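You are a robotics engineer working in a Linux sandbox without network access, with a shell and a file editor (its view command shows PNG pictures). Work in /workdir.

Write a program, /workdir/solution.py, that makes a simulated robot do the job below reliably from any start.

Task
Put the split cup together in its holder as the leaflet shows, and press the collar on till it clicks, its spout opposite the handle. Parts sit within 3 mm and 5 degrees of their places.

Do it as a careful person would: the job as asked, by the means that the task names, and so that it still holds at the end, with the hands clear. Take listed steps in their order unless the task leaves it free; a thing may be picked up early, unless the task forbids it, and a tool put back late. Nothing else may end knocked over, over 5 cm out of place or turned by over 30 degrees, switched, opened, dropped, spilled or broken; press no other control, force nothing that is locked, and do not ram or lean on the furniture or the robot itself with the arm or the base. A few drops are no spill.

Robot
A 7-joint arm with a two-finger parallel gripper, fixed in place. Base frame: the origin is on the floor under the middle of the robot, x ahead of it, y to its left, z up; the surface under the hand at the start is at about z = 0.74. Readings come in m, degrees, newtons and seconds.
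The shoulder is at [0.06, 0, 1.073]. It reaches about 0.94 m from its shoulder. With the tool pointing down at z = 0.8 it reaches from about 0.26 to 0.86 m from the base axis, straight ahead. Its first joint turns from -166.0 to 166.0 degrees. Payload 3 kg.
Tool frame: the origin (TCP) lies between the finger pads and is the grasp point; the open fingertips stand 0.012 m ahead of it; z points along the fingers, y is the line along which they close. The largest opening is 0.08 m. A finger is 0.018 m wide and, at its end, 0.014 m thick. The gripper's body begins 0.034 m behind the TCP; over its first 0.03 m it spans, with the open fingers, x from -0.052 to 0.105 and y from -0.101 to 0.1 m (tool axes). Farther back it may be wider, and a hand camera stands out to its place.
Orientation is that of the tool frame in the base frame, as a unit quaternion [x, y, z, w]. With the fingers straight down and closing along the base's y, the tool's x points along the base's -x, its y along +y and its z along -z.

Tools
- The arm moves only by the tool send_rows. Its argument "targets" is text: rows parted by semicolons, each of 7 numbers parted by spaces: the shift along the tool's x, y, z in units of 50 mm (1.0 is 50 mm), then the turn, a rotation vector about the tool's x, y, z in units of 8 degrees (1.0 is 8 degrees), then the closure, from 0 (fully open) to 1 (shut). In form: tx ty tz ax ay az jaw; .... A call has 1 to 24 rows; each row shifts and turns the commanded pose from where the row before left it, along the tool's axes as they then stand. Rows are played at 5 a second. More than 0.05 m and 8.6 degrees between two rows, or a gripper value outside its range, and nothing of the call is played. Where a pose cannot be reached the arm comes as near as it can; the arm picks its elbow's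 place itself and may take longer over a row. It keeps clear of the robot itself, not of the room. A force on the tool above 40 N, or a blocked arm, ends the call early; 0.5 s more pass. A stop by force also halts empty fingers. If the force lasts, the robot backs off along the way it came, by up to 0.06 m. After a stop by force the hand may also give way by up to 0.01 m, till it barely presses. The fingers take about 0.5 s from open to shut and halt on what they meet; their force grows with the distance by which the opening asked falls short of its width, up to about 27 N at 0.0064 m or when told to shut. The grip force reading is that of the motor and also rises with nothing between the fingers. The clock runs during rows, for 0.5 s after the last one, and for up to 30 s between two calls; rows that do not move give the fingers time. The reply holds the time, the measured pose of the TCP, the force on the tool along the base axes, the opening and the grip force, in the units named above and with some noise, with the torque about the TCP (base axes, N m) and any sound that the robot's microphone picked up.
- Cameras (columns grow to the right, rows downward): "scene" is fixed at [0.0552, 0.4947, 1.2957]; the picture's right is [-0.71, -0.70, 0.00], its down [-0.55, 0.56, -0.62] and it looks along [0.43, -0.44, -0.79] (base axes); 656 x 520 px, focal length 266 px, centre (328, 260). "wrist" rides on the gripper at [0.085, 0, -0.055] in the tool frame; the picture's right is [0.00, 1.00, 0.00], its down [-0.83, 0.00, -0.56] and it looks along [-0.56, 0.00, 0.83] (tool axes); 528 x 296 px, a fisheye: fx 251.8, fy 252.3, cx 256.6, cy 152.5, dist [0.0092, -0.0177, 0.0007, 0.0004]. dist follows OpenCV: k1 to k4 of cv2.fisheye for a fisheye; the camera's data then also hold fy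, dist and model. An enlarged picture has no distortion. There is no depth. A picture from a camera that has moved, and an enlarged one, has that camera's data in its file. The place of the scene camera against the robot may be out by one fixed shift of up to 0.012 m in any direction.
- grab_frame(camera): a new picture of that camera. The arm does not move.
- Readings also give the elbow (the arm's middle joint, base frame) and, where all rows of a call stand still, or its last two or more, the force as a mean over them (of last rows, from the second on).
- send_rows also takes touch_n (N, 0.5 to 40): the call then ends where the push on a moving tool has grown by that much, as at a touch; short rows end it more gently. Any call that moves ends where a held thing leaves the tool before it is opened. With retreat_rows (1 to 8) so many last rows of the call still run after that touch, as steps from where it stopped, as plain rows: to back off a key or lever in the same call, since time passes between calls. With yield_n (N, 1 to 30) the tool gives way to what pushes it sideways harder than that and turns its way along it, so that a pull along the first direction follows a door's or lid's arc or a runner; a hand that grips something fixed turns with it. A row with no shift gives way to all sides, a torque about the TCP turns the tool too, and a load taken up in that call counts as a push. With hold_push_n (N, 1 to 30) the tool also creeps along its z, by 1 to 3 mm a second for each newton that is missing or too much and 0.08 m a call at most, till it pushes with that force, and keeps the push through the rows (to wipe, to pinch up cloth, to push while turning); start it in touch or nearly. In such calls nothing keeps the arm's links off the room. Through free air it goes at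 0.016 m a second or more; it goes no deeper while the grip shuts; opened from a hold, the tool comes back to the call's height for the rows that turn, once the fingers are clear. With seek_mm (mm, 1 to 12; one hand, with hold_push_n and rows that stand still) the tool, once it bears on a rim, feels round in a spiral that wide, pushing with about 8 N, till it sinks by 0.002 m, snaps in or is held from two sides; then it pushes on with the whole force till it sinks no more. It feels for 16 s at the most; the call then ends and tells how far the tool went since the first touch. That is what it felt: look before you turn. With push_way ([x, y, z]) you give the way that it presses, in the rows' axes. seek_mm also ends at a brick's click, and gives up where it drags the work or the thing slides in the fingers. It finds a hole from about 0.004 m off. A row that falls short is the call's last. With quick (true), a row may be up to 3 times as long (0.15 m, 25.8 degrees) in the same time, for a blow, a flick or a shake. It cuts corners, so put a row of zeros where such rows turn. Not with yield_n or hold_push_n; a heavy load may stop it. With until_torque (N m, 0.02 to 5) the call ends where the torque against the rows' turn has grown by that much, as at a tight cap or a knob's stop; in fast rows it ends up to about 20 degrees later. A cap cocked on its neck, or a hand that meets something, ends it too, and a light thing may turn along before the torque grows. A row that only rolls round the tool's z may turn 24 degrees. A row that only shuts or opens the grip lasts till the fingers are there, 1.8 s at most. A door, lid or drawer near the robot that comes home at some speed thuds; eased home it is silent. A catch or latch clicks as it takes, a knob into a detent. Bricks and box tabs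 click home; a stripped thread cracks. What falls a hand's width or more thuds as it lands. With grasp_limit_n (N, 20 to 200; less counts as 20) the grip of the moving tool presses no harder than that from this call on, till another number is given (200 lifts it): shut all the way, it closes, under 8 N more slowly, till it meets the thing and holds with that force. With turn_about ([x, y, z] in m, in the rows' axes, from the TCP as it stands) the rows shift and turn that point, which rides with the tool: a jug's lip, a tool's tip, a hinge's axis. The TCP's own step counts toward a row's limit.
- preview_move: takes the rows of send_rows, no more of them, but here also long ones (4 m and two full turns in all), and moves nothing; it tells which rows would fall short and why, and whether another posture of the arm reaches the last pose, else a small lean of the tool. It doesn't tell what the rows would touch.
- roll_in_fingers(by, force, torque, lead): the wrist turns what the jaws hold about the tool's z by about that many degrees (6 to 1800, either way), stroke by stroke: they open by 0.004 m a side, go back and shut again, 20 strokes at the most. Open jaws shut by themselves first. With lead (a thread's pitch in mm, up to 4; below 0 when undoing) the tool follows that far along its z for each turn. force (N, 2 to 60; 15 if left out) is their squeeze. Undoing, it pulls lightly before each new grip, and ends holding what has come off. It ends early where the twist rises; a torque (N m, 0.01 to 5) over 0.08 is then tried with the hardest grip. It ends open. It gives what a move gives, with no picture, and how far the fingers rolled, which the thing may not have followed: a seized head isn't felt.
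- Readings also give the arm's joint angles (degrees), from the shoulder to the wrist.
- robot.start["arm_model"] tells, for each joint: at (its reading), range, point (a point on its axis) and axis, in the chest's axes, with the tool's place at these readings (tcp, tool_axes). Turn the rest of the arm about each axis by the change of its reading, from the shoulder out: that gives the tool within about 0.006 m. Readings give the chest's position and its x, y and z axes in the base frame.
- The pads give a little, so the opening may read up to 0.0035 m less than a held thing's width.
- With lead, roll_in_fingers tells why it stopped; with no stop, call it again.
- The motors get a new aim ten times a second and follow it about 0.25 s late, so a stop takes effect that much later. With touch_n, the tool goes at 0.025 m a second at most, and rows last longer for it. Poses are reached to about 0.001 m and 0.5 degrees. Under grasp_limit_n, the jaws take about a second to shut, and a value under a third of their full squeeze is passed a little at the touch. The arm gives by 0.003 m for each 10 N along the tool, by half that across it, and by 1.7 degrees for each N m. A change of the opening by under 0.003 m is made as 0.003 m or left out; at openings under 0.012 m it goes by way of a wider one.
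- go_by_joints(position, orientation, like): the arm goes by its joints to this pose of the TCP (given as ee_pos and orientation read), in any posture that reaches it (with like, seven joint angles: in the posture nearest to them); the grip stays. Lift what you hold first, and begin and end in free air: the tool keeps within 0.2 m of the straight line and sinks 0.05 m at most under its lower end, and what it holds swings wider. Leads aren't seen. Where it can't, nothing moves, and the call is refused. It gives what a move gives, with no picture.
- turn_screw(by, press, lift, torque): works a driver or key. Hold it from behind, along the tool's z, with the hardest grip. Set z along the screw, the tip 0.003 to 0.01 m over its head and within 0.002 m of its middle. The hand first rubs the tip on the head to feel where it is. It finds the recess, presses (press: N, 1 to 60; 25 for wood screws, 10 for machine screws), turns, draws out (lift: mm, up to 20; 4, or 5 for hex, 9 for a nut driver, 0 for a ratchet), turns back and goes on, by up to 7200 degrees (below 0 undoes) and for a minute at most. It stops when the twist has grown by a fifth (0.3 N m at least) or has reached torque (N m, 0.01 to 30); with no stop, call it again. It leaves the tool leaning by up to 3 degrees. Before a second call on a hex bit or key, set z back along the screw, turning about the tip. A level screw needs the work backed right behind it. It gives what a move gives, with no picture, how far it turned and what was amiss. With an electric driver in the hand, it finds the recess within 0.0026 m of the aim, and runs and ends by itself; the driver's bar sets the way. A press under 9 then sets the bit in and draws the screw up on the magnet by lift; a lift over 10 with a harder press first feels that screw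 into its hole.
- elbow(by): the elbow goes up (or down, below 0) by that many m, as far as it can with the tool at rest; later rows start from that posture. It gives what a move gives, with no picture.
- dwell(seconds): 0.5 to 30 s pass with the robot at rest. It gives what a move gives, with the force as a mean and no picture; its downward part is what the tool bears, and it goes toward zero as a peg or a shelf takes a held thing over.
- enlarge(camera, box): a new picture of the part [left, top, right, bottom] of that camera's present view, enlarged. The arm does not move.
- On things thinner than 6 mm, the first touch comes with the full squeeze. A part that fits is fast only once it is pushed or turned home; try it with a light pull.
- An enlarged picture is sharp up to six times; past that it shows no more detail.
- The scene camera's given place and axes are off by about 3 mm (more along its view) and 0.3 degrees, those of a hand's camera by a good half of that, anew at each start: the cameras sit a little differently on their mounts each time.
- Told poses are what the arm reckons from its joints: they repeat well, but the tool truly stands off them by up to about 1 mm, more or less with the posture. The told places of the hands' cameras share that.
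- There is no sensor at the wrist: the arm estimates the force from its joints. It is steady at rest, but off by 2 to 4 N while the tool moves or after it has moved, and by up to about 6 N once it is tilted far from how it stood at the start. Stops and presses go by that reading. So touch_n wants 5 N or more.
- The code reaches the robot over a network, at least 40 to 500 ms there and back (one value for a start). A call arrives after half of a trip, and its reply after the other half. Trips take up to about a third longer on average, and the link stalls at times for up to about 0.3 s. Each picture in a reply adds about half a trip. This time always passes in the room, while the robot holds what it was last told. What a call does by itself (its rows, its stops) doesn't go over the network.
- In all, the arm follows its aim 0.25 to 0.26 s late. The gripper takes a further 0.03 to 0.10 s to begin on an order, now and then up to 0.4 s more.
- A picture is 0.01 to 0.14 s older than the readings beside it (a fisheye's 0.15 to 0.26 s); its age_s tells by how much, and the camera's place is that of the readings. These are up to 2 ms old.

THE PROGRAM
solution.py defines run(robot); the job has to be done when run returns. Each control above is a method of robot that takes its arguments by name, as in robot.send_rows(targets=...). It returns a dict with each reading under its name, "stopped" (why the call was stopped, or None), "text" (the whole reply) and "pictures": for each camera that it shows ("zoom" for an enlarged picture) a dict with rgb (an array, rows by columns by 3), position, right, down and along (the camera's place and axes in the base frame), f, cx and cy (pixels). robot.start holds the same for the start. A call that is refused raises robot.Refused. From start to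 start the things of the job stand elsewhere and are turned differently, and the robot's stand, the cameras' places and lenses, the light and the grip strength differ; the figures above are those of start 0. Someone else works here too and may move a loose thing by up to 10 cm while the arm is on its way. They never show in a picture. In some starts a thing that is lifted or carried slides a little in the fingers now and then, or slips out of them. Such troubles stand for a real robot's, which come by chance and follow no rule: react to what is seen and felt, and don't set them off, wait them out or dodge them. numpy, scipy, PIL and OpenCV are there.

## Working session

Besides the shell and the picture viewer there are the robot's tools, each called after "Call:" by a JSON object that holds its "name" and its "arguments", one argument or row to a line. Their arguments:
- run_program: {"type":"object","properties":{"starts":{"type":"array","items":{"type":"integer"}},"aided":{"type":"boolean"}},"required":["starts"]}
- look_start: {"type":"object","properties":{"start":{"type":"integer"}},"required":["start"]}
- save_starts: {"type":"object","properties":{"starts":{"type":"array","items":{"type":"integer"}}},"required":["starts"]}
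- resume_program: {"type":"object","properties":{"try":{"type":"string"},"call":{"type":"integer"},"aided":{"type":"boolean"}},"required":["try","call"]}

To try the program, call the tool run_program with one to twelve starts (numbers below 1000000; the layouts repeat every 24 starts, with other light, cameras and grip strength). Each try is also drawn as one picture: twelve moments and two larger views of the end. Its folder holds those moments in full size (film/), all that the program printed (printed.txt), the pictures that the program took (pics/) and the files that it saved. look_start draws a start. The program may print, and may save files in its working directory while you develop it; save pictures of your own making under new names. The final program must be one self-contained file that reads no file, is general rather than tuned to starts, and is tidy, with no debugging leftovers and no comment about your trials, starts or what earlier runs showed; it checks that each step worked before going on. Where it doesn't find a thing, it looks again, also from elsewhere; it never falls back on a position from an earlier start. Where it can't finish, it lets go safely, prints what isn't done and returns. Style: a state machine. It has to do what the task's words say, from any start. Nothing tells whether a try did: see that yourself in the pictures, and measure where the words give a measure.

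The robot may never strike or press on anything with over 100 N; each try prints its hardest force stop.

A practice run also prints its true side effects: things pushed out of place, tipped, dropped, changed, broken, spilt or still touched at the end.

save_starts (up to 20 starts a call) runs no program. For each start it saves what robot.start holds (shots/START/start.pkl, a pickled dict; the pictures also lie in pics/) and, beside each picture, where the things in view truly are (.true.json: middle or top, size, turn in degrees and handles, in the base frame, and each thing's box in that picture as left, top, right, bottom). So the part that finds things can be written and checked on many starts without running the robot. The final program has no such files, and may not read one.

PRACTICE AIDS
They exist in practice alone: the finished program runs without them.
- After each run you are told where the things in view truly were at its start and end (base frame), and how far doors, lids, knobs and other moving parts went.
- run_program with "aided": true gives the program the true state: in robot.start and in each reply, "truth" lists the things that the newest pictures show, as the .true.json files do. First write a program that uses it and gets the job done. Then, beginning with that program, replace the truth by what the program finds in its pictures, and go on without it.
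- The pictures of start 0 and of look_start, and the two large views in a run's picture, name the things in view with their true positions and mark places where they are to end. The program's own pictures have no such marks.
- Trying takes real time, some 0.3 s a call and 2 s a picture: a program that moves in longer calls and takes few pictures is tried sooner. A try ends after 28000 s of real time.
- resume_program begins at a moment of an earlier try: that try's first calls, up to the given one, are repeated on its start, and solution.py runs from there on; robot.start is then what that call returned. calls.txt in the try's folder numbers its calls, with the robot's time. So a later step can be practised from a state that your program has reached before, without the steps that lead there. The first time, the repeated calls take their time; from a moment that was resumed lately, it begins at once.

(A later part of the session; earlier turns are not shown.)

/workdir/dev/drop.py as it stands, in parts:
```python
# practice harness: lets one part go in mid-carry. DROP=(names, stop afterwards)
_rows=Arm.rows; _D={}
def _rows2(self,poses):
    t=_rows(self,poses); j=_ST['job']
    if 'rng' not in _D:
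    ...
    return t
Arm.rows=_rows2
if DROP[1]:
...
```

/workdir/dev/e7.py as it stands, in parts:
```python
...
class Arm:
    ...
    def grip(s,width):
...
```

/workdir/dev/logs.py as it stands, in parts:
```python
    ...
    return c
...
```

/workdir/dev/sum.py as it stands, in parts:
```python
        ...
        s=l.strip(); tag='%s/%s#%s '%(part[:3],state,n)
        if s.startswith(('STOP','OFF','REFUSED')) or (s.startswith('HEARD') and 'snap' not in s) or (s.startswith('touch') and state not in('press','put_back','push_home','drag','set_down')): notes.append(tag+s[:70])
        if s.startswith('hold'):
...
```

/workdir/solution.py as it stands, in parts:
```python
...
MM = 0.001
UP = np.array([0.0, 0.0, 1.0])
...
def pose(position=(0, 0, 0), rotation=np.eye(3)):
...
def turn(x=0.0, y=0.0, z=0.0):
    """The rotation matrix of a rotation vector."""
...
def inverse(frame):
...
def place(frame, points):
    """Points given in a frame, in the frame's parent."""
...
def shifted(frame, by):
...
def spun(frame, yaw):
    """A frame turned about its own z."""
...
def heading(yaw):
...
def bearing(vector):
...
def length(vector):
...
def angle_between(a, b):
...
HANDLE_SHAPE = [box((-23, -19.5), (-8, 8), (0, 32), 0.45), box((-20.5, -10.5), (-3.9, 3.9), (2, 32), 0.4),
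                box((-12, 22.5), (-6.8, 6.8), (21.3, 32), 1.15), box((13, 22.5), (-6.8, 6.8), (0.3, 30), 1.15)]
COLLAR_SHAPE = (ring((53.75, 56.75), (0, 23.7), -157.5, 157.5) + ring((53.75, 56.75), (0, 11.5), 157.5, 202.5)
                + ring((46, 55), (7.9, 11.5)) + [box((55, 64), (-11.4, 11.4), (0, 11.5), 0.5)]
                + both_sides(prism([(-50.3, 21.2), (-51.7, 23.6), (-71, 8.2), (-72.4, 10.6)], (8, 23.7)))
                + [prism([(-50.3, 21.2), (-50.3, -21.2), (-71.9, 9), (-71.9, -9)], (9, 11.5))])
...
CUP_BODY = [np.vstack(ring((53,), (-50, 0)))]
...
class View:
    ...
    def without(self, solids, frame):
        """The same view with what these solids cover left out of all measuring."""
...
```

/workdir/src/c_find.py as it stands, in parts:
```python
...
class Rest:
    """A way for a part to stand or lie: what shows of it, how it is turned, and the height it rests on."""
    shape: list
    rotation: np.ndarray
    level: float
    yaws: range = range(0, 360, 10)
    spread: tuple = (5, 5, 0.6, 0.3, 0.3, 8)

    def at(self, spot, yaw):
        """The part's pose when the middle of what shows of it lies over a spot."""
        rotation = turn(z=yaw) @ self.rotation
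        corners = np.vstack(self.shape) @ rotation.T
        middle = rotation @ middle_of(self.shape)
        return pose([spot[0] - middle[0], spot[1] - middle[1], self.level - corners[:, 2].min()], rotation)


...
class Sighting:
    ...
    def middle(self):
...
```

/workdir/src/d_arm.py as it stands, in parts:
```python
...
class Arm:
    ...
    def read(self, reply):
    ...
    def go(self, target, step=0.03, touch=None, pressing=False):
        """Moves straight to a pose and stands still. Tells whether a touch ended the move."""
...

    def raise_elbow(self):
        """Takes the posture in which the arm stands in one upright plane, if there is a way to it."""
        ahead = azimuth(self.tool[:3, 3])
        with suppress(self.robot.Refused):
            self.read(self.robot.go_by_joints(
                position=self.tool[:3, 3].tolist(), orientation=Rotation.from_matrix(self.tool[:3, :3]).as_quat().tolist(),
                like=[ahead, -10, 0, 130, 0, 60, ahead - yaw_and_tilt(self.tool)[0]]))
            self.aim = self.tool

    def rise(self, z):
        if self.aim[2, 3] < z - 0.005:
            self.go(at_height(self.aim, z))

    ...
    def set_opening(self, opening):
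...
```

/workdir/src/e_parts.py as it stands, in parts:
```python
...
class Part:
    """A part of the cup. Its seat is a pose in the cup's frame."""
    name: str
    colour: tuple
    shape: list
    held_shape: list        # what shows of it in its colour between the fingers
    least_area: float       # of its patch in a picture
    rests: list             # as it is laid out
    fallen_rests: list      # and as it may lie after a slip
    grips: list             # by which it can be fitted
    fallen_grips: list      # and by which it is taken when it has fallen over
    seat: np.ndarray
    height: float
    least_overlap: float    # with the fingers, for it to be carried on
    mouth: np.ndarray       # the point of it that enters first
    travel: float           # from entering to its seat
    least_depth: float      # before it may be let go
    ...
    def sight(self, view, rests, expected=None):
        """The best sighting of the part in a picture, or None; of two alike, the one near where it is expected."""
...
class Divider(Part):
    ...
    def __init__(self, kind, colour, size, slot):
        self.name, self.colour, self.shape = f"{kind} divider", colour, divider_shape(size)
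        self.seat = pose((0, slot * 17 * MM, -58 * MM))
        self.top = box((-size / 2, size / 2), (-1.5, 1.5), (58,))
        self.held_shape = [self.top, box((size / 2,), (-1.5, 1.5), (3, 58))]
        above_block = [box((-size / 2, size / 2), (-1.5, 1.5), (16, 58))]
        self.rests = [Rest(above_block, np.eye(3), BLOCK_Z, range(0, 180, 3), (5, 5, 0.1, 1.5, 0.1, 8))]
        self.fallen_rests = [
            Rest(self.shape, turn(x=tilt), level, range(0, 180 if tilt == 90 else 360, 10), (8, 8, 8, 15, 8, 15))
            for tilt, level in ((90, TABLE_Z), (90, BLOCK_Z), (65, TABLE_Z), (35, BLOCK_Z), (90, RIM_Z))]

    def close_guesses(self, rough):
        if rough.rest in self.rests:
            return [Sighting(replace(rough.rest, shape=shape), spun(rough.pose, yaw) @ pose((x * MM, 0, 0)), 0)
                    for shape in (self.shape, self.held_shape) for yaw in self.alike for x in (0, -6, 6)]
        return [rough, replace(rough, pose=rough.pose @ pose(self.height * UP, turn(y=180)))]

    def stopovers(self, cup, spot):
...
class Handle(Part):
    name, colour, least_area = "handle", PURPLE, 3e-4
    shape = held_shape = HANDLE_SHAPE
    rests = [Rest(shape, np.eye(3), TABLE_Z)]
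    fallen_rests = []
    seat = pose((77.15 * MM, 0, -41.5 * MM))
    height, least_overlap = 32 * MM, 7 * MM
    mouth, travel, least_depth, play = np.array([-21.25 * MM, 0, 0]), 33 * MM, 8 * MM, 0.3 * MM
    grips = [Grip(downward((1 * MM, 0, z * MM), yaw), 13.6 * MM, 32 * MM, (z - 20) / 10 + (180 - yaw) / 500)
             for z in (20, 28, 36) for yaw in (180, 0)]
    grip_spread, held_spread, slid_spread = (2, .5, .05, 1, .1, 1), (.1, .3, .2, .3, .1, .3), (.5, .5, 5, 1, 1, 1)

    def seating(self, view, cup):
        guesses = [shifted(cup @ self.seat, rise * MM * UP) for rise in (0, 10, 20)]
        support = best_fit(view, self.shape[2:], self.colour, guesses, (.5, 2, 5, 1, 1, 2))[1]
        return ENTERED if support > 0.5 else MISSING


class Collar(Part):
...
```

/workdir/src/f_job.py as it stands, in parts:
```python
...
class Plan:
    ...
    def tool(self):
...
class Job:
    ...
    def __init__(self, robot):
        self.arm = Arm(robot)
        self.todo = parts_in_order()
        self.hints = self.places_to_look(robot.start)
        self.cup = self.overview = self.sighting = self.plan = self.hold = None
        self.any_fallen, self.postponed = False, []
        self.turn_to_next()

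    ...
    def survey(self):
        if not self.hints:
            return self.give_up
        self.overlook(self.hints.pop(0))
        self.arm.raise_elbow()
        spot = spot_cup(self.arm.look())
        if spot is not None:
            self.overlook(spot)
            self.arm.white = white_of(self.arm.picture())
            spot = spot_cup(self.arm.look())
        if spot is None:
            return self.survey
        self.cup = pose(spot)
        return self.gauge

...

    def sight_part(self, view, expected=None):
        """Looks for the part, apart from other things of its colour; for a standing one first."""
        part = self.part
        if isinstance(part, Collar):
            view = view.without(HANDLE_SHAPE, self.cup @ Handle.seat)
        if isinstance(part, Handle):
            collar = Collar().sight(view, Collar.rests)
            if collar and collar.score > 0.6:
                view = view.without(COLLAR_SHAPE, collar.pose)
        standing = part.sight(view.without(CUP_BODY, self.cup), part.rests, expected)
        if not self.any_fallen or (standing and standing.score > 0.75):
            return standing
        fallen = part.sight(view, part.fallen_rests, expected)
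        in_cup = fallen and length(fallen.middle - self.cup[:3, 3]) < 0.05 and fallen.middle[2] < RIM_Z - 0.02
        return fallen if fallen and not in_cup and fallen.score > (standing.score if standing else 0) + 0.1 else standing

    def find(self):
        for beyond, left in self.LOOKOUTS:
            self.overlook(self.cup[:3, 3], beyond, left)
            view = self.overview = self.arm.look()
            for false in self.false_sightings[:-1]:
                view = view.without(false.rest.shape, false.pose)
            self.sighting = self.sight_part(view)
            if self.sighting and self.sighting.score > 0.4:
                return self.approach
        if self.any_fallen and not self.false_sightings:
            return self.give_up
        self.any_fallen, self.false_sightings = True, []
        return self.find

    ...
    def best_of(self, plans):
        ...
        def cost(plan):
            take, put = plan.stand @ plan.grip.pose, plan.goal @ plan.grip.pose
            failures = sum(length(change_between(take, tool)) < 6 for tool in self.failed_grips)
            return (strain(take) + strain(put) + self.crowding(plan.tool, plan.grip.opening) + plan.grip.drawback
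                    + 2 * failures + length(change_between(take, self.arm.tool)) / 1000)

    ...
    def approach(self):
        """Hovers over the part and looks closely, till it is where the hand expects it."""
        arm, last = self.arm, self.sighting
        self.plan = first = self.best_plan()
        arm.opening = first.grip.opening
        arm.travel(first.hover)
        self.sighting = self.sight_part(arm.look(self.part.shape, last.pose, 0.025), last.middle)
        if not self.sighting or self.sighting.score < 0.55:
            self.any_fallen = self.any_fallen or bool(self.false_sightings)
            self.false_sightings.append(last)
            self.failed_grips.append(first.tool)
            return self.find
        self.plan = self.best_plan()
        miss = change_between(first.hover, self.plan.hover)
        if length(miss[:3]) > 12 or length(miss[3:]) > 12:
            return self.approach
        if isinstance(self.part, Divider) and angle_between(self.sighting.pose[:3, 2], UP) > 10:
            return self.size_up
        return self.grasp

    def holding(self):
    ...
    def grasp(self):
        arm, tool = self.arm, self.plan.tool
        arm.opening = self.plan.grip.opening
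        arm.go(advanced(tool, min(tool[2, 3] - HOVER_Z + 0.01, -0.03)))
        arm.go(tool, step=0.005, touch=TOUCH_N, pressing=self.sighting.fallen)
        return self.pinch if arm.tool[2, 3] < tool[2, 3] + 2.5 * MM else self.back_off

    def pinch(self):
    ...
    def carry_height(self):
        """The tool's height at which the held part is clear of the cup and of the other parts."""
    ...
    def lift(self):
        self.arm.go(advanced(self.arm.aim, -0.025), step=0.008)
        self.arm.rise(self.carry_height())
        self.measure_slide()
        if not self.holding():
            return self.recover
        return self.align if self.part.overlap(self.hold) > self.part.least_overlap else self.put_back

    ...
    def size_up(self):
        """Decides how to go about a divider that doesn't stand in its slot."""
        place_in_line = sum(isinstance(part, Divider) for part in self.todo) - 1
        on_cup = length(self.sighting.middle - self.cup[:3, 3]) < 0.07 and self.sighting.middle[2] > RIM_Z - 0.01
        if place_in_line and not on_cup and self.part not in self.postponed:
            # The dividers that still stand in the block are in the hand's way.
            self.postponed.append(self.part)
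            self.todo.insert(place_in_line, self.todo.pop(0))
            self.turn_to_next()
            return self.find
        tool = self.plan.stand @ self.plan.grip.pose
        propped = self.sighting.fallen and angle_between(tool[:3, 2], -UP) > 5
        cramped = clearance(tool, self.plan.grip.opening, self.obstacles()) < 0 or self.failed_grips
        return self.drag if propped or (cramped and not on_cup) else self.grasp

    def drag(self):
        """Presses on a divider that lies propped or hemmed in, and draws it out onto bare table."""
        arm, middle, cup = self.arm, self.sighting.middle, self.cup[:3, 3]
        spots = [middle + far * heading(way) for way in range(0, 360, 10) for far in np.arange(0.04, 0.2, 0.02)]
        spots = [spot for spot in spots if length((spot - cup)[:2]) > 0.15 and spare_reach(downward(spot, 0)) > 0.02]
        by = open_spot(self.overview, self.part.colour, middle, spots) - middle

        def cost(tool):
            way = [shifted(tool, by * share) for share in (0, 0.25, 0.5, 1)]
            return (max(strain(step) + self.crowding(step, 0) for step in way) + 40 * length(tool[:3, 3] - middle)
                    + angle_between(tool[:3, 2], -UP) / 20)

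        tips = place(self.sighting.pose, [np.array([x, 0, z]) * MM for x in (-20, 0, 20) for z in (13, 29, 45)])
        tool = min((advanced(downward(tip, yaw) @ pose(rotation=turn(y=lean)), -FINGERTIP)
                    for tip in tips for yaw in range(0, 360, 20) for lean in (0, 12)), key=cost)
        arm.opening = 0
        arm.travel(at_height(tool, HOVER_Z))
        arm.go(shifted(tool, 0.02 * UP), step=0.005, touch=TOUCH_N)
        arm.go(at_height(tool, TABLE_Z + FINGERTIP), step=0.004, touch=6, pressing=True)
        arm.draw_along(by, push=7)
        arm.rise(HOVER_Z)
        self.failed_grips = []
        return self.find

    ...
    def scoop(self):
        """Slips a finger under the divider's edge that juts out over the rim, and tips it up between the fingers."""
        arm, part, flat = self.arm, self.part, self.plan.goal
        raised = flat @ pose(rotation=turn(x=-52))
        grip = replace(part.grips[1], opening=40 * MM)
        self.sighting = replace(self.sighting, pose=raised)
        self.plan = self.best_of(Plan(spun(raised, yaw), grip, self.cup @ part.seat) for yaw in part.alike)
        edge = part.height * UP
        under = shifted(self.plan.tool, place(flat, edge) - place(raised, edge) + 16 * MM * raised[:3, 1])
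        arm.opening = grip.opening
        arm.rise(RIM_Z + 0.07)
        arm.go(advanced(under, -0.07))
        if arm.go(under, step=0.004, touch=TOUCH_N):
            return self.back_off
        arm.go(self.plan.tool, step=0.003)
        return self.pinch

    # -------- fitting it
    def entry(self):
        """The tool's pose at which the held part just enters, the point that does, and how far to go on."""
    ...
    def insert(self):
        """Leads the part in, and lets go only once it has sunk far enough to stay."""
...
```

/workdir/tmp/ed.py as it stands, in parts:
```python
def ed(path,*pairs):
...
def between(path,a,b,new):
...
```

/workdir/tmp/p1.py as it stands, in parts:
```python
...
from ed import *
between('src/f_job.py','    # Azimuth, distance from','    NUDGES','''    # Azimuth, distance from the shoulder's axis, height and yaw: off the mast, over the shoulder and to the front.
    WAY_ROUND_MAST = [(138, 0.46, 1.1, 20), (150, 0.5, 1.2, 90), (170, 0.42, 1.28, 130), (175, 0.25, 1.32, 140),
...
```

View /workdir/tmp/a.png

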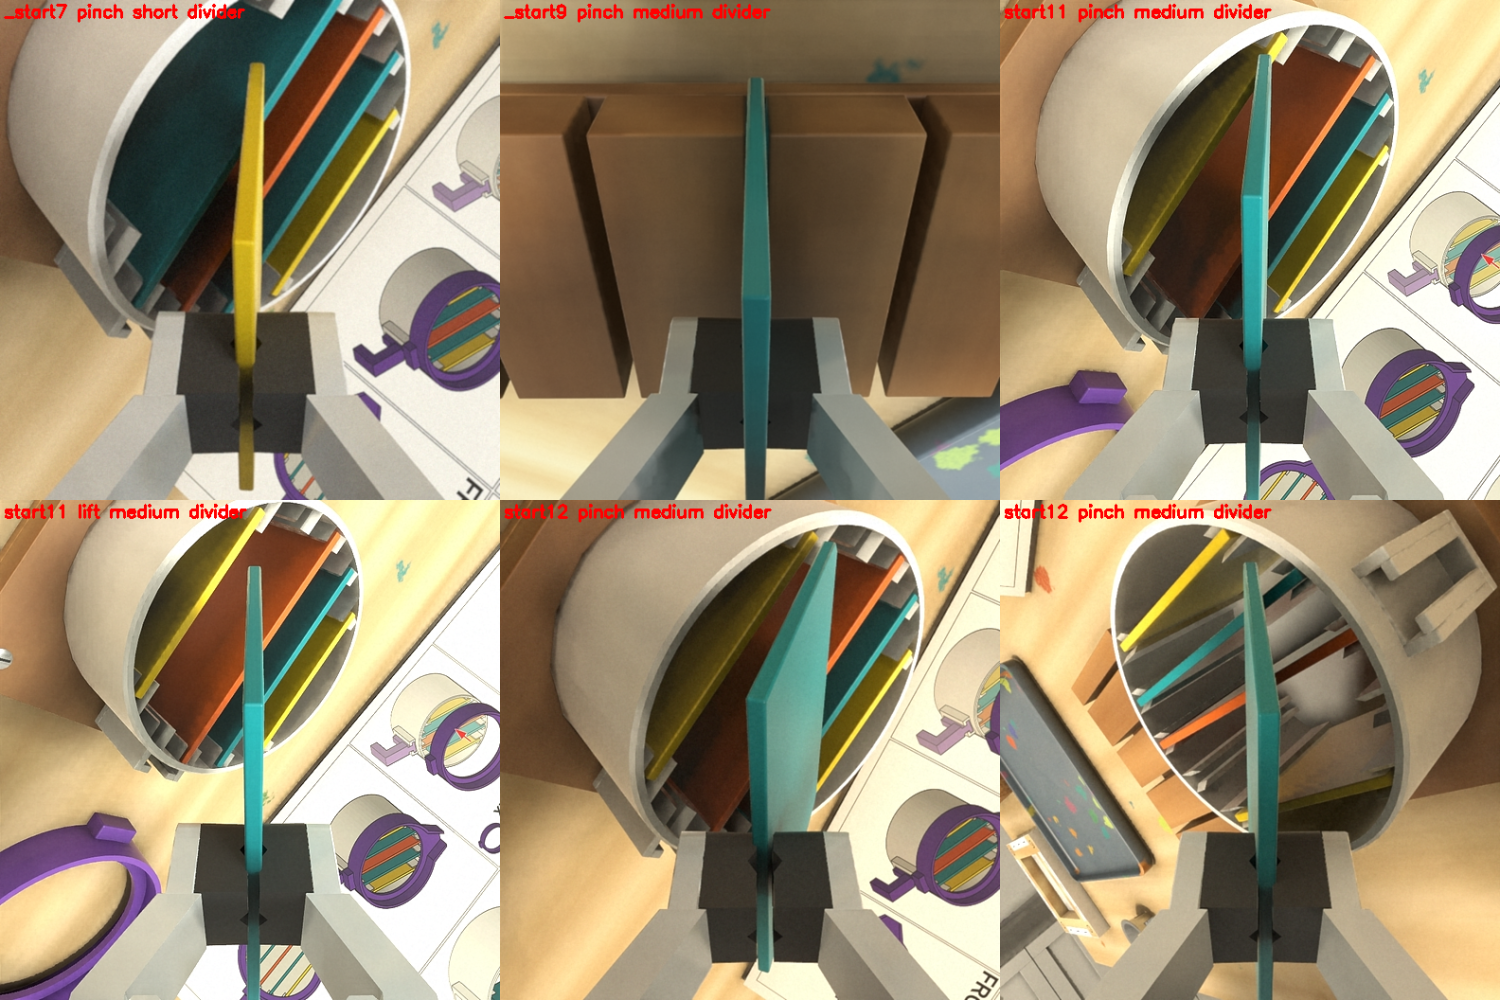

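```bash
cd /workdir && cat dev/data.py && python3 - <<'E'
import sys; sys.path.insert(0,'tmp')
from ed import *
ed('src/c_find.py',"""    spread: tuple = (5, 5, 0.6, 0.3, 0.3, 8)
""","""    spread: tuple = (5, 5, 0.6, 0.3, 0.3, 8)
    upset: bool = False
""")
ed('src/e_parts.py',"""    fallen_rests: list      # and as it may lie after a slip""","""    upset_rests: list       # and as it may stand or lie after a slip""",
"""        self.fallen_rests = [
            Rest(self.shape, turn(x=tilt), level, range(0, 180 if tilt == 90 else 360, 10), (8, 8, 8, 15, 8, 15))
            for tilt, level in ((90, TABLE_Z), (90, BLOCK_Z), (65, TABLE_Z), (35, BLOCK_Z), (90, RIM_Z))]
""","""        self.upset_rests = [
            Rest(self.shape, turn(x=tilt), level, range(0, 360 if tilt % 90 else 180, 10),
                 (8, 8, 8, 15, 8, 15) if tilt > 40 else (8, 8, 1, 10, 0.5, 10), upset=True)
            for level, tilts in ((TABLE_Z, (0, 25, 65, 90)), (BLOCK_Z, (0, 30, 90)), (RIM_Z, (90,))) for tilt in tilts]
""",
"""        if rough.rest in self.rests:
            return [Sighting(replace(rough.rest, shape=shape), spun(rough.pose, yaw) @ pose((x * MM, 0, 0)), 0)
                    for shape in (self.shape, self.held_shape) for yaw in self.alike for x in (0, -6, 6)]
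        return [rough, replace(rough, pose=rough.pose @ pose(self.height * UP, turn(y=180)))]
""","""        if rough.fallen:
            return [rough, replace(rough, pose=rough.pose @ pose(self.height * UP, turn(y=180)))]
        return [Sighting(replace(rough.rest, shape=shape), spun(rough.pose, yaw) @ pose((x * MM, 0, 0)), 0)
                for shape in (self.shape, self.held_shape) for yaw in self.alike for x in (0, -6, 6)]
""",
"""    fallen_rests = []
    seat = pose((77""","""    upset_rests = []
    seat = pose((77""",
"""    fallen_rests = []
    seat = pose((0, 0, -7""","""    upset_rests = []
    seat = pose((0, 0, -7""")
between('src/f_job.py',"    def sight_part(","    def find(",'''    def sight_part(self, view, last=None):
        """Looks for the part, apart from other things of its colour; near the last sighting if there is one."""
        part = self.part
        if isinstance(part, Collar):
            view = view.without(HANDLE_SHAPE, self.cup @ Handle.seat)
        if isinstance(part, Handle):
            collar = Collar().sight(view, Collar.rests)
            if collar and collar.score > 0.6:
                view = view.without(COLLAR_SHAPE, collar.pose)
        if last and last.rest.upset:
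            return part.sight(view, part.upset_rests, last.middle)
        tidy = part.sight(view.without(CUP_BODY, self.cup), part.rests, last and last.middle)
        upset = part.sight(view, part.upset_rests) if self.any_upset and not last else None
        if not upset or (length(upset.middle - self.cup[:3, 3]) < 0.05 and upset.middle[2] < RIM_Z - 0.02):
            return tidy
        twin_stands = tidy and tidy.score > 0.7 and length(tidy.middle - upset.middle) > 0.025
        return tidy if twin_stands or (tidy and tidy.score > upset.score - 0.05) else upset

''')
s=open('src/f_job.py').read().replace('any_fallen','any_upset'); open('src/f_job.py','w').write(s)
ed('src/f_job.py',"last.pose, 0.025), last.middle)","last.pose, 0.025), last)",
"self.arm.tool)) / 1000)","self.arm.tool)) / 300)",
"""        if isinstance(self.part, Divider) and angle_between(self.sighting.pose[:3, 2], UP) > 10:
            return self.size_up
        return self.grasp
""","""        return self.size_up if isinstance(self.part, Divider) and self.sighting.rest.upset else self.grasp
""",
"""        return self.pinch if arm.tool[2, 3] < tool[2, 3] + 2.5 * MM else self.back_off
""","""        short_by = arm.tool[2, 3] - tool[2, 3]
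        return self.pinch if short_by < (5 if self.sighting.fallen else 2.5) * MM else self.back_off
""",
"""        place_in_line = sum(""","""        if not self.sighting.fallen:
            return self.drag if len(self.failed_grips) > 1 else self.grasp
        place_in_line = sum(""",
"""        propped = self.sighting.fallen and angle_between(""","""        propped = angle_between(""",
"""        spots = [middle + far * heading(way) for way in range(0, 360, 10) for far in np.arange(0.04, 0.2, 0.02)]
""","""        ways = bearing(self.sighting.pose[:3, 0]) + np.arange(0, 360, 10 if self.sighting.fallen else 180)
        spots = [middle + far * heading(way) for way in ways for far in np.arange(0.04, 0.2, 0.02)]
""",
"""        tips = place(self.sighting.pose, [np.array([x, 0, z]) * MM for x in (-20, 0, 20) for z in (13, 29, 45)])
""","""        heights = (13, 29, 45) if self.sighting.fallen else (58,)
        tips = place(self.sighting.pose, [np.array([x, 0, z]) * MM for x in (-20, 0, 20) for z in heights])
""",
"""        raised = flat @ pose(rotation=turn(x=-52))
""","""        clear = 6 * MM * UP
        raised = shifted(flat @ pose(rotation=turn(x=-52)), clear)
""",
"""        arm.go(self.plan.tool, step=0.003)
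        return self.pinch
""","""        arm.go(shifted(self.plan.tool, -clear), step=0.003)
        self.hold = inverse(grip.pose)
        arm.set_opening(0)
        arm.go(self.plan.tool, step=0.003)
        return self.pinch
""",
"""        arm.rise(self.carry_height())
        above = self.entry()[0]
""","""        arm.rise(self.carry_height())
        if self.sighting.rest.upset:
            arm.lift_elbow()
        above = self.entry()[0]
""")
ed('src/d_arm.py',"    def raise_elbow(self):","    def unwind(self):","""    def rise(self, z):""",'''    def lift_elbow(self):
        """Takes the elbow as high as it goes with the tool at rest."""
        with suppress(self.robot.Refused):
            self.read(self.robot.elbow(by=0.3))

    def rise(self, z):''')
ed('src/f_job.py',"raise_elbow","unwind")
E
dev/build.sh && (echo "DROP=([0,1,2,3,4],False,(0.05,0.95))"; cat dev/drop.py) >> solution.py
```

```text
import sys,glob,numpy as np,cv2
sys.path.insert(0,'/workdir/dev')
from logs import load,pic
from mont import mont
ns={}
def lib(*names):
    import types
    m=types.ModuleType('sol'); sys.modules['sol']=m
    exec(compile(''.join(open(f).read() for f in sorted(glob.glob('/workdir/src/*.py')) if not names or f.split('/')[-1][0] in names),'sol','exec'),m.__dict__); return m
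RUNS=sorted(glob.glob('/workdir/runs/011_start[23]')+glob.glob('/workdir/runs/012_*')+glob.glob('/workdir/runs/014_*')+glob.glob('/workdir/runs/015_*'),key=lambda r:int(r.split('start')[-1]))
def tpose(S,t):
    n=t['name']; R=S.turn(z=t['yaw']); c=np.array(t['centre'],float)
    if 'cup body' in n: c=c-0.0045*R[:,0]; c[2]=0.808
    elif 'collar' in n: c=c+0.0042*R[:,0]; c[2]-=0.012
    elif 'handle' in n: c[2]-=0.016
    elif 'divider' in n: c[2]-=0.029
    return S.pose(c,R)
def tfind(e,name,near=None):
    L=[t for t in e['truth'] or [] if name in t['name']]
    if near is not None: L.sort(key=lambda t:np.linalg.norm(np.array(t['centre'])-near))
    return L
import pickle
def getview(S,run,e,cal=True):
    off,W=pickle.load(open('/workdir/tmp/cal.pkl','rb'))[run]
    v=S.View(pic(run,e),W,e['p']+e['R']@(off+[.085,0,-.055])); v=v.without(S.finger_shape(e['width']),S.pose(e['p'],e['R'])); return v
def overlay(S,v,shape,F,colour,k=2,crop=True,text=''):
    im=cv2.resize(np.clip(v.rgb,0,255).astype(np.uint8),None,fx=k,fy=k,interpolation=cv2.INTER_CUBIC)
    p,n=v.outline(shape,F); uv=v.project(S.place(F,p))
    if len(p)==0: return im
    o,c=v.edges(uv,n,colour,4)
    for u,oo,cc in zip(uv,o,c):
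        cv2.circle(im,tuple(int(x*16) for x in (u+.5)*k-.5),20,(0,255,0) if cc>.15 and abs(oo)<.75 else (255,255,0) if cc>.15 and abs(oo)<1.5 else (255,0,0),-1,cv2.LINE_AA,4)
    if crop:
        lo=np.maximum(uv.min(0)-20,0).astype(int)*k; hi=(uv.max(0)+20).astype(int)*k; im=im[lo[1]:hi[1],lo[0]:hi[0]].copy()
    cv2.putText(im,text,(4,20),0,.7,(255,0,0),2)
    return im
def rel(S,A,B):
    D=np.linalg.inv(A)@B; return np.r_[D[:3,3]*1000,S.rotation_vector(D[:3,:3])]
np.set_printoptions(precision=2,suppress=True,linewidth=200)
def view2(S,run,e):
    v=S.View(pic(run,e),e['white'],e['p']+e['R']@e['mount']); v=v.without(S.finger_shape(e['width']),S.pose(e['p'],e['R'])); return v
def entries(run,tag): return [e for e in load(run) if e['tag'].startswith(tag)]
1409 solution.py
```

Call:
{"name": "run_program", "arguments": {
  "starts": [0,2,3,6,12,14,18,1,4,5]
}}

```text
start 0: the program ran to its end; ended at 306 s after 159 calls; force stops 0; side effects: none; picture: runs/040_start0/film.png
truly, at the start (base frame, m): short divider middle [0.355, 0.499, 0.775], turned -53.0 degrees; medium divider middle [0.279, 0.44, 0.775], turned -53.0 degrees; long divider middle [0.381, 0.518, 0.775], turned -53.0 degrees; medium divider middle [0.33, 0.479, 0.775], turned -53.0 degrees; short divider middle [0.304, 0.46, 0.775], turned -53.0 degrees; slide-in handle middle [0.503, 0.245, 0.756], turned -30.0 degrees; spout collar middle [0.593, 0.287, 0.752], turned -47.0 degrees; split cup body middle [0.457, 0.373, 0.777], turned -45.0 degrees; slotted block middle [0.33, 0.479, 0.751], turned -53.0 degrees; split cup leaflet middle [0.648, 0.547, 0.873], turned -39.0 degrees; drip tray middle [0.182, 0.67, 0.747], turned -45.0 degrees; pouring strainer middle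 [0.058, 0.546, 0.757], turned -45.0 degrees
truly, at the end (base frame, m): short divider middle [0.342, 0.517, 0.775], turned -48.0 degrees; medium divider middle [0.272, 0.455, 0.775], turned -48.0 degrees; long divider middle [0.363, 0.519, 0.783], turned -48.0 degrees; medium divider middle [0.318, 0.498, 0.775], turned -47.0 degrees; short divider middle [0.295, 0.476, 0.775], turned -47.0 degrees; slide-in handle middle [0.503, 0.245, 0.756], turned -30.0 degrees; spout collar middle [0.593, 0.287, 0.752], turned -47.0 degrees; split cup body middle [0.457, 0.373, 0.777], turned -45.0 degrees
Not done: long divider, medium divider, medium divider, short divider, short divider, handle, collar END t306 calls 159

start 2: the program ran to its end; ended at 434 s after 253 calls; force stops 0; side effects: none; picture: runs/040_start2/film.png
truly, at the start (base frame, m): short divider middle [0.521, 0.583, 0.775], turned -17.0 degrees; medium divider middle [0.492, 0.491, 0.775], turned -17.0 degrees; long divider middle [0.53, 0.613, 0.775], turned -17.0 degrees; medium divider middle [0.511, 0.552, 0.775], turned -17.0 degrees; short divider middle [0.502, 0.522, 0.775], turned -17.0 degrees; slide-in handle middle [0.617, 0.28, 0.756], turned 173.0 degrees; spout collar middle [0.788, 0.325, 0.752], turned -160.0 degrees; split cup body middle [0.669, 0.444, 0.777], turned -45.0 degrees; slotted block middle [0.511, 0.552, 0.751], turned -17.0 degrees
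truly, at the end (base frame, m): short divider middle [0.691, 0.471, 0.779], turned 135.0 degrees; medium divider middle [0.655, 0.435, 0.779], turned 135.0 degrees; long divider middle [0.667, 0.447, 0.779], turned 134.0 degrees; medium divider middle [0.679, 0.459, 0.779], turned 135.0 degrees; short divider middle [0.642, 0.424, 0.779], turned 135.0 degrees; slide-in handle middle [0.72, 0.393, 0.782], turned -45.0 degrees; spout collar middle [0.663, 0.45, 0.812], turned -46.0 degrees; split cup body middle [0.669, 0.444, 0.777], turned -45.0 degrees; slotted block middle [0.487, 0.5, 0.751], turned -27.0 degrees; split cup leaflet middle [0.852, 0.645, 0.873], turned -62.0 degrees
Done: the dividers and the handle are in their seats, and the collar has clicked. END t434 calls 253

start 3: the program ran to its end; ended at 580 s after 318 calls; force stops 0; side effects: none; picture: runs/040_start3/film.png
truly, at the start (base frame, m): short divider middle [0.44, 0.585, 0.775], turned -22.0 degrees; medium divider middle [0.403, 0.497, 0.775], turned -22.0 degrees; long divider middle [0.452, 0.615, 0.775], turned -22.0 degrees; medium divider middle [0.428, 0.556, 0.775], turned -22.0 degrees; short divider middle [0.415, 0.526, 0.775], turned -22.0 degrees; slide-in handle middle [0.516, 0.192, 0.756], turned -122.0 degrees; spout collar middle [0.707, 0.307, 0.752], turned -117.0 degrees
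truly, at the end (base frame, m): short divider middle [0.585, 0.435, 0.779], turned 137.0 degrees; medium divider middle [0.573, 0.423, 0.779], turned 137.0 degrees; long divider middle [0.561, 0.411, 0.779], turned -43.0 degrees; medium divider middle [0.548, 0.399, 0.779], turned 137.0 degrees; short divider middle [0.538, 0.386, 0.779], turned 137.0 degrees; slide-in handle middle [0.617, 0.359, 0.782], turned -43.0 degrees; spout collar middle [0.558, 0.414, 0.812], turned -43.0 degrees; split cup body middle [0.564, 0.409, 0.777], turned -43.0 degrees; slotted block middle [0.434, 0.556, 0.751], turned -24.0 degrees; split cup leaflet middle [0.738, 0.612, 0.873], turned -47.0 degrees
Done: the dividers and the handle are in their seats, and the collar has clicked. END t580 calls 318

start 6: the program ran to its end; ended at 552 s after 327 calls; force stops 0; side effects: none; picture: runs/040_start6/film.png
truly, at the start (base frame, m): short divider middle [0.499, 0.544, 0.775], turned -38.0 degrees; medium divider middle [0.44, 0.469, 0.775], turned -38.0 degrees; long divider middle [0.519, 0.569, 0.775], turned -38.0 degrees; medium divider middle [0.479, 0.519, 0.775], turned -38.0 degrees; short divider middle [0.459, 0.494, 0.775], turned -38.0 degrees; slide-in handle middle [0.738, 0.199, 0.756], turned -117.0 degrees; spout collar middle [0.801, 0.318, 0.752], turned -158.0 degrees
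truly, at the end (base frame, m): short divider middle [0.643, 0.423, 0.779], turned 136.0 degrees; medium divider middle [0.679, 0.458, 0.779], turned 136.0 degrees; long divider middle [0.667, 0.447, 0.779], turned -44.0 degrees; medium divider middle [0.654, 0.436, 0.779], turned 136.0 degrees; short divider middle [0.69, 0.472, 0.779], turned 136.0 degrees; slide-in handle middle [0.722, 0.394, 0.782], turned -44.0 degrees; spout collar middle [0.663, 0.45, 0.812], turned -44.0 degrees; split cup body middle [0.669, 0.444, 0.777], turned -44.0 degrees; slotted block middle [0.48, 0.519, 0.751], turned -38.0 degrees; split cup leaflet middle [0.867, 0.635, 0.873], turned -45.0 degrees
Done: the dividers and the handle are in their seats, and the collar has clicked. END t552 calls 327

start 12: the program ran to its end; ended at 723 s after 337 calls; force stops 0; side effects: none; picture: runs/040_start12/film.png
truly, at the start (base frame, m): short divider middle [0.118, 0.65, 0.775], turned 2.0 degrees; medium divider middle [0.121, 0.554, 0.775], turned 2.0 degrees; long divider middle [0.117, 0.682, 0.775], turned 2.0 degrees; medium divider middle [0.119, 0.618, 0.775], turned 2.0 degrees; short divider middle [0.12, 0.586, 0.775], turned 2.0 degrees; slide-in handle middle [0.286, 0.488, 0.756], turned 20.0 degrees; spout collar middle [0.442, 0.605, 0.752], turned -4.0 degrees; slotted block middle [0.119, 0.618, 0.751], turned 2.0 degrees; split cup body middle [0.259, 0.637, 0.777], turned 0.0 degrees; pouring strainer middle [-0.145, 0.477, 0.757], turned 0.0 degrees
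truly, at the end (base frame, m): short divider middle [0.255, 0.603, 0.779], turned -180.0 degrees; medium divider middle [0.255, 0.654, 0.779], turned -180.0 degrees; long divider middle [0.255, 0.637, 0.779], turned -180.0 degrees; medium divider middle [0.254, 0.621, 0.779], turned -180.0 degrees; short divider middle [0.256, 0.671, 0.779], turned -180.0 degrees; slide-in handle middle [0.332, 0.638, 0.782], turned 0.0 degrees; spout collar middle [0.251, 0.638, 0.812], turned 0.0 degrees; split cup body middle [0.259, 0.638, 0.777], turned 0.0 degrees; slotted block middle [0.194, 0.449, 0.751], turned 2.0 degrees; split cup leaflet middle [0.225, 0.908, 0.873], turned 13.0 degrees
Done: the dividers and the handle are in their seats, and the collar has clicked. END t723 calls 337

start 14: the program ran to its end; ended at 258 s after 200 calls; force stops 0; side effects: none; picture: runs/040_start14/film.png
truly, at the start (base frame, m): short divider middle [0.413, 0.507, 0.775], turned -35.0 degrees; medium divider middle [0.359, 0.428, 0.775], turned -35.0 degrees; long divider middle [0.432, 0.533, 0.775], turned -35.0 degrees; medium divider middle [0.395, 0.481, 0.775], turned -35.0 degrees; short divider middle [0.377, 0.454, 0.775], turned -35.0 degrees; slide-in handle middle [0.341, 0.303, 0.756], turned -21.0 degrees; spout collar middle [0.614, 0.205, 0.752], turned 178.0 degrees; split cup body middle [0.528, 0.373, 0.777], turned -45.0 degrees; slotted block middle [0.395, 0.481, 0.751], turned -35.0 degrees
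truly, at the end (base frame, m): short divider middle [0.413, 0.506, 0.775], turned -34.0 degrees; medium divider middle [0.513, 0.4, 0.809], turned 85.0 degrees; long divider middle [0.525, 0.376, 0.779], turned 135.0 degrees; medium divider middle [0.394, 0.48, 0.775], turned -34.0 degrees; short divider middle [0.377, 0.453, 0.775], turned -34.0 degrees; slide-in handle middle [0.341, 0.303, 0.756], turned -21.0 degrees; spout collar middle [0.614, 0.205, 0.752], turned 178.0 degrees; slotted block middle [0.395, 0.48, 0.751], turned -34.0 degrees; split cup body middle [0.528, 0.374, 0.777], turned -45.0 degrees; drip tray middle [0.253, 0.67, 0.747], turned -45.0 degrees; pouring strainer middle [0.129, 0.546, 0.757], turned -45.0 degrees; split cup leaflet middle [0.703, 0.573, 0.873], turned -50.0 degrees
Not done: medium divider, medium divider, short divider, short divider, handle, collar END t258 calls 200

start 18: the program ran to its end; ended at 374 s after 234 calls; force stops 0; side effects: none; picture: runs/040_start18/film.png
truly, at the start (base frame, m): short divider middle [0.428, 0.51, 0.775], turned -15.0 degrees; medium divider middle [0.404, 0.417, 0.775], turned -15.0 degrees; long divider middle [0.437, 0.541, 0.775], turned -15.0 degrees; medium divider middle [0.42, 0.479, 0.775], turned -15.0 degrees; short divider middle [0.412, 0.448, 0.775], turned -15.0 degrees; slide-in handle middle [0.501, 0.218, 0.756], turned 145.0 degrees; spout collar middle [0.728, 0.251, 0.752], turned -94.0 degrees; slotted block middle [0.42, 0.479, 0.751], turned -15.0 degrees; split cup body middle [0.598, 0.373, 0.777], turned -45.0 degrees; pouring strainer middle [0.199, 0.546, 0.757], turned -45.0 degrees
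truly, at the end (base frame, m): short divider middle [0.621, 0.4, 0.779], turned 135.0 degrees; medium divider middle [0.608, 0.388, 0.779], turned 135.0 degrees; long divider middle [0.596, 0.376, 0.779], turned 135.0 degrees; medium divider middle [0.584, 0.364, 0.779], turned 135.0 degrees; short divider middle [0.572, 0.353, 0.779], turned -45.0 degrees; slide-in handle middle [0.65, 0.322, 0.782], turned -45.0 degrees; spout collar middle [0.593, 0.379, 0.812], turned -45.0 degrees; split cup body middle [0.599, 0.374, 0.777], turned -45.0 degrees; slotted block middle [0.42, 0.479, 0.751], turned -15.0 degrees; split cup leaflet middle [0.807, 0.531, 0.873], turned -39.0 degrees
Done: the dividers and the handle are in their seats, and the collar has clicked. END t374 calls 234

start 1: the program ran to its end; ended at 928 s after 381 calls; force stops 3, the hardest at 40 N; side effects: none; picture: runs/040_start1/film.png
truly, at the start (base frame, m): short divider middle [0.018, 0.774, 0.775], turned -9.0 degrees; medium divider middle [0.003, 0.679, 0.775], turned -9.0 degrees; long divider middle [0.023, 0.805, 0.775], turned -9.0 degrees; medium divider middle [0.013, 0.742, 0.775], turned -9.0 degrees; short divider middle [0.008, 0.711, 0.775], turned -9.0 degrees; slide-in handle middle [0.329, 0.603, 0.756], turned 172.0 degrees; spout collar middle [0.383, 0.771, 0.752], turned -176.0 degrees; pouring strainer middle [-0.195, 0.627, 0.757], turned 0.0 degrees
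truly, at the end (base frame, m): short divider middle [0.186, 0.762, 0.784], turned 45.0 degrees; medium divider middle [0.309, 0.664, 0.741], turned -140.0 degrees; long divider middle [0.205, 0.787, 0.779], turned 1.0 degrees; medium divider middle [0.205, 0.804, 0.779], turned 1.0 degrees; short divider middle [0.204, 0.821, 0.779], turned 1.0 degrees; slide-in handle middle [0.33, 0.604, 0.756], turned 168.0 degrees; spout collar middle [0.383, 0.771, 0.752], turned -176.0 degrees; split cup body middle [0.209, 0.787, 0.777], turned 1.0 degrees; slotted block middle [0.015, 0.75, 0.751], turned -8.0 degrees; split cup leaflet middle [0.215, 1.03, 0.873], turned 15.0 degrees
Not done: medium divider, handle, collar END t928 calls 381

start 4: the program ran to its end; ended at 844 s after 407 calls; force stops 0; side effects: none; picture: runs/040_start4/film.png
truly, at the start (base frame, m): short divider middle [0.024, 0.758, 0.775], turned 1.0 degrees; medium divider middle [0.026, 0.662, 0.775], turned 1.0 degrees; long divider middle [0.024, 0.79, 0.775], turned 1.0 degrees; medium divider middle [0.025, 0.726, 0.775], turned 1.0 degrees; short divider middle [0.025, 0.694, 0.775], turned 1.0 degrees; slide-in handle middle [0.106, 0.517, 0.756], turned -70.0 degrees; spout collar middle [0.226, 0.536, 0.752], turned -2.0 degrees; pouring strainer middle [-0.195, 0.527, 0.757], turned 0.0 degrees; slotted block middle [0.025, 0.726, 0.751], turned 1.0 degrees; drip tray middle [-0.195, 0.702, 0.747], turned 0.0 degrees; split cup body middle [0.209, 0.687, 0.777], turned 0.0 degrees
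truly, at the end (base frame, m): short divider middle [0.204, 0.72, 0.779], turned -179.0 degrees; medium divider middle [0.205, 0.703, 0.779], turned -179.0 degrees; long divider middle [0.221, 0.664, 0.809], turned -137.0 degrees; medium divider middle [0.205, 0.669, 0.779], turned -179.0 degrees; slide-in handle middle [0.107, 0.515, 0.756], turned -70.0 degrees; spout collar middle [0.226, 0.536, 0.752], turned -2.0 degrees; split cup body middle [0.209, 0.687, 0.777], turned 1.0 degrees; slotted block middle [0.007, 0.699, 0.751], turned 2.0 degrees; split cup leaflet middle [0.189, 0.967, 0.873], turned 7.0 degrees
Not done: long divider, handle, collar END t844 calls 407

start 5: the program ran to its end; ended at 327 s after 176 calls; force stops 0; side effects: none; picture: runs/040_start5/film.png
truly, at the start (base frame, m): short divider middle [0.003, 0.524, 0.775], turned 0.0 degrees; medium divider middle [0.003, 0.428, 0.775], turned 0.0 degrees; long divider middle [0.004, 0.556, 0.775], turned 0.0 degrees; medium divider middle [0.003, 0.492, 0.775], turned 0.0 degrees; short divider middle [0.003, 0.46, 0.775], turned 0.0 degrees; slide-in handle middle [0.198, 0.479, 0.756], turned 177.0 degrees; spout collar middle [0.36, 0.595, 0.752], turned 44.0 degrees; split cup body middle [0.159, 0.587, 0.777], turned 0.0 degrees
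truly, at the end (base frame, m): short divider middle [0.003, 0.524, 0.775], turned 0.0 degrees; medium divider middle [0.157, 0.604, 0.779], turned -3.0 degrees; long divider middle [0.156, 0.586, 0.779], turned 177.0 degrees; medium divider middle [-0.058, 0.467, 0.775], turned 18.0 degrees; short divider middle [0.004, 0.458, 0.775], turned 0.0 degrees; slide-in handle middle [0.198, 0.479, 0.756], turned 177.0 degrees; spout collar middle [0.36, 0.595, 0.752], turned 44.0 degrees; split cup body middle [0.16, 0.586, 0.777], turned -3.0 degrees; slotted block middle [0.003, 0.492, 0.751], turned 0.0 degrees; split cup leaflet middle [0.158, 0.872, 0.873], turned -9.0 degrees; drip tray middle [-0.245, 0.602, 0.747], turned 0.0 degrees
Not done: medium divider, short divider, short divider, handle, collar END t327 calls 176
```

```bash
cd /workdir && sed -i "s/if s.startswith(('STOP','OFF','REFUSED'))/if (s.startswith(('STOP','OFF','REFUSED')) and state!='drag')/" dev/sum.py; python3 dev/sum.py 040 7 | cut -c1-600
```

```text
0 FAIL Not done: long divider, medium divider, medium divider, short divider, short div t306  lon:sG.faglAR.faaaZgbfafafaR.faR.H.ffaaZDfX | lon/align#26 OFF DROP long divider 1 7 | lon/align#26 sup 0.00 | lon/grasp#45 touch [-1.3, 1.1, -37.9] [0.8, -1.0, 3.8] | lon/inspect#94 OFF [-1.7, 2.2, 2.9, -0.7, -0.2, 0.1] [-24.8, 30.5, 65.6, 129.7, -40.4
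1 FAIL Not done: medium divider, handle, collar t928  med:faglAR.faglAI.faZfaZDfaZgSCbfaZDfaZgSCbfaZDfaZDfaZDfaZgRSCbfaZDfaZgR.faZgR.faZgSCbfaZDfaZDfaZgSCbfaZDX sho:faglAI.faZglAI.H.H. | lon/pinch#22 sup 0.50 | med/align#56 OFF DROP medium divider 3 9 | med/align#56 sup 0.00 | sho/pinch#120 sup 0.48 | med/grasp#197 touch [0.6, -0.3, -3.2] [0.9, -1.3, -2.8] | med/pinch#253 STOP stopped in row 1: the force on the tool passed its limit at 40 N  | med/pinch#287 STOP stopped in row 1: the force on the tool passed its limit at 40 N 
2 OK t434  med:faglAR.faglAI.faZfaZDfaZDfaZgSClAI. | med/align#51 OFF DROP medium divider 5 23 | med/align#51 sup 0.00 | sho/lift#119 slid -8.0 | med/grasp#161 touch [-0.4, 1.0, -3.5] [1.4, 1.9, -1.0] | med/lift#179 slid -5.3 | med/align#182 slid -9.2
3 OK t580  lon:sG.faglAR.faaZgbfaaaaZgbfaZDfaaZfaZDfaZDfaZgSClAI. med:faglAI.faZglAI. han:faglAI.H. col:faglAIAI.P. | lon/align#26 OFF DROP long divider 2 24 | lon/align#26 sup 0.00 | lon/grasp#36 touch [-1.1, 1.2, -41.4] [0.1, 0.3, 4.1] | lon/grasp#53 touch [0.3, -1.1, -51.0] [0.3, 0.7, 0.2] | lon/lift#219 slid -12.7 | col/insert#286 jam [0.0, 0.4, -3.7]
4 FAIL Not done: long divider, handle, collar t844  lon:sG.fagbfagbfaglAR.faaZfaZDfaZDfaZDfaZDfaZgSCbfaZgSCbfaZgSCbfaZgSCbfaZgSCbfaZgSCbfaZgSCbfaZgSCbfaZgX med:faglAI.faaZglAI. | lon/grasp#20 touch [-0.1, 0.8, -11.7] [-0.1, -0.7, -1.2] | lon/grasp#30 touch [-0.4, -2.0, -4.3] [-0.1, -2.0, -0.5] | lon/align#47 OFF DROP long divider 5 24 | lon/align#47 sup 0.00 | med/pinch#91 sup 0.52
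5 FAIL Not done: medium divider, short divider, short divider, handle, collar t327  med:faglAR.faglAI.faZgbfaZgbfaZDfaaZgbfaaaZgbfaaaaZDfaaZgbfaaX | med/align#52 OFF DROP medium divider 3 24 | med/align#52 sup 0.00 | med/grasp#87 touch [-0.4, 0.8, -13.6] [-0.7, -1.7, 1.5] | med/grasp#97 touch [1.2, -0.9, -14.2] [-0.4, 0.4, 0.9] | med/grasp#119 touch [-0.1, -0.8, -44.0] [-0.6, -0.3, 2.0] | med/grasp#134 touch [-0.3, 1.2, -9.8] [-1.5, 0.7, 3.5] | med/grasp#163 touch [-0.1, -0.2, -42.1] [-0.4, -2.6, 1.5]
6 OK t552  lon:sG.faglAR.faZfaZDfaZgSClBfaZgSCbfaZgSClAI. han:fagbfaglAI. | lon/align#26 OFF DROP long divider 10 24 | lon/align#26 HEARD thud [0.2, 0.8, 1.3] | lon/align#26 sup 0.00 | lon/grasp#156 touch [-0.4, 0.1, -3.1] [0.9, -0.6, 0.5] | lon/lift#174 slid -16.9 | lon/lift#231 slid -10.2
12 OK t723  med:faglAI.faglAR.faZfaZDfaZDfaZDfaZDfaZgbfaZDfaZgbfaZDfaZgbfaZDfaZgSClAI. | med/align#76 OFF DROP medium divider 10 24 | med/align#76 sup 0.01 | med/grasp#183 touch [0.1, 0.2, -23.4] [-2.0, -1.9, 2.9] | med/grasp#203 touch [-0.1, -0.8, -33.6] [-0.1, -0.1, 1.8] | med/grasp#223 touch [-0.8, -0.6, -33.5] [0.0, -0.5, 0.1] | med/insert#269 jam [1.8, 1.4, 9.8]
14 FAIL Not done: medium divider, medium divider, short divider, short divider, handle,  t258  med:faglAR.faglAIAIAIAIAIAIAIAIAIAIAIAIAIAIAIXB | med/align#50 OFF DROP medium divider 17 24 | med/align#50 sup 0.01 | med/insert#71 jam [-0.2, 0.5, 2.9] | med/insert#83 jam [-0.1, 0.1, 2.8] | med/insert#91 jam [0.6, -0.3, 2.9] | med/insert#99 jam [-0.7, 1.0, 3.3] | med/align#103 sup 0.54
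18 OK t374  sho:faglAI.faglAR.faZgSClAI. | sho/align#124 OFF DROP short divider 6 23 | sho/align#124 sup 0.00 | sho/lift#152 slid -10.7
```

```bash
cd /workdir && awk '/^set_down/{f=1} f{print}' runs/040_start4/out.txt | cut -c1-90 | head -32; awk '/^set_down/{f=1} f{print}' runs/040_start1/out.txt | cut -c1-110 | head -12;  python3 dev/logs.py 4 450 "runs/040_start4:approach long#4,approach long#6,approach long#7,approach long#8,approach long#9,approach long#10" "runs/040_start5:approach med#2,approach med#4" "runs/040_start12:approach med#3,approach med#4,approach med#5,approach med#7" "runs/040_start2:approach med#3,approach med#4" "runs/040_start1:approach med#4,approach med#5"
```

```text
set_down long divider #207 t449
scoop long divider #215 t467
pinch long divider #221 t481
   hold [0.5, 0.0, 0.6, 0.0, 0.3, -0.0] w 0.0 sup 0.94 ov 22.6
back_off long divider #222 t482
find long divider #224 t485
   sight t89 [227.0, 665.0, 809.0] 46.0 0.95
approach long divider #228 t493
   sight t90 [228.0, 666.0, 809.0] 46.0 0.98
   grip [0.0, 10.0, 29.0] -0.0 lean 0.2
size_up long divider #230 t496
grasp long divider #230 t496
pinch long divider #232 t503
   hold [0.0, -0.3, 0.0, -0.0, 0.0, -0.0] w 0.0562 sup 0.99 ov 29.0
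set_down long divider #233 t505
scoop long divider #240 t515
pinch long divider #246 t529
   hold [-0.1, -0.0, 0.1, -0.0, -0.2, -0.0] w 0.0 sup 0.99 ov 22.1
back_off long divider #247 t530
find long divider #249 t533
   sight t89 [227.0, 664.0, 809.0] 47.0 0.94
approach long divider #252 t537
   sight t90 [228.0, 665.0, 809.0] 47.0 0.98
   grip [0.0, 10.0, 29.0] -0.0 lean 0.1
size_up long divider #254 t540
grasp long divider #254 t540
pinch long divider #256 t548
   hold [0.2, -0.2, 0.0, -0.0, 0.0, 0.2] w 0.0562 sup 0.99 ov 29.0
set_down long divider #257 t549
scoop long divider #264 t558
pinch long divider #270 t573
   hold [1.0, -0.0, 0.4, -0.0, -0.2, 0.0] w 0.0 sup 0.99 ov 22.4
set_down medium divider #166 t323
   touch [1.9, -0.1, -5.4] [-0.5, -1.5, -0.6]
scoop medium divider #172 t336
pinch medium divider #178 t350
   hold [0.3, -0.0, 0.4, -0.0, -0.1, 0.0] w 0.0 sup 0.99 ov 22.4
back_off medium divider #179 t352
find medium divider #181 t354
   sight t88 [269.0, 733.0, 757.0] 45.0 0.94
approach medium divider #185 t362
   sight t89 [267.0, 730.0, 760.0] 45.0 1.0
   grip [0.0, 10.0, 29.0] -0.0 lean 1.0
size_up medium divider #187 t367
```

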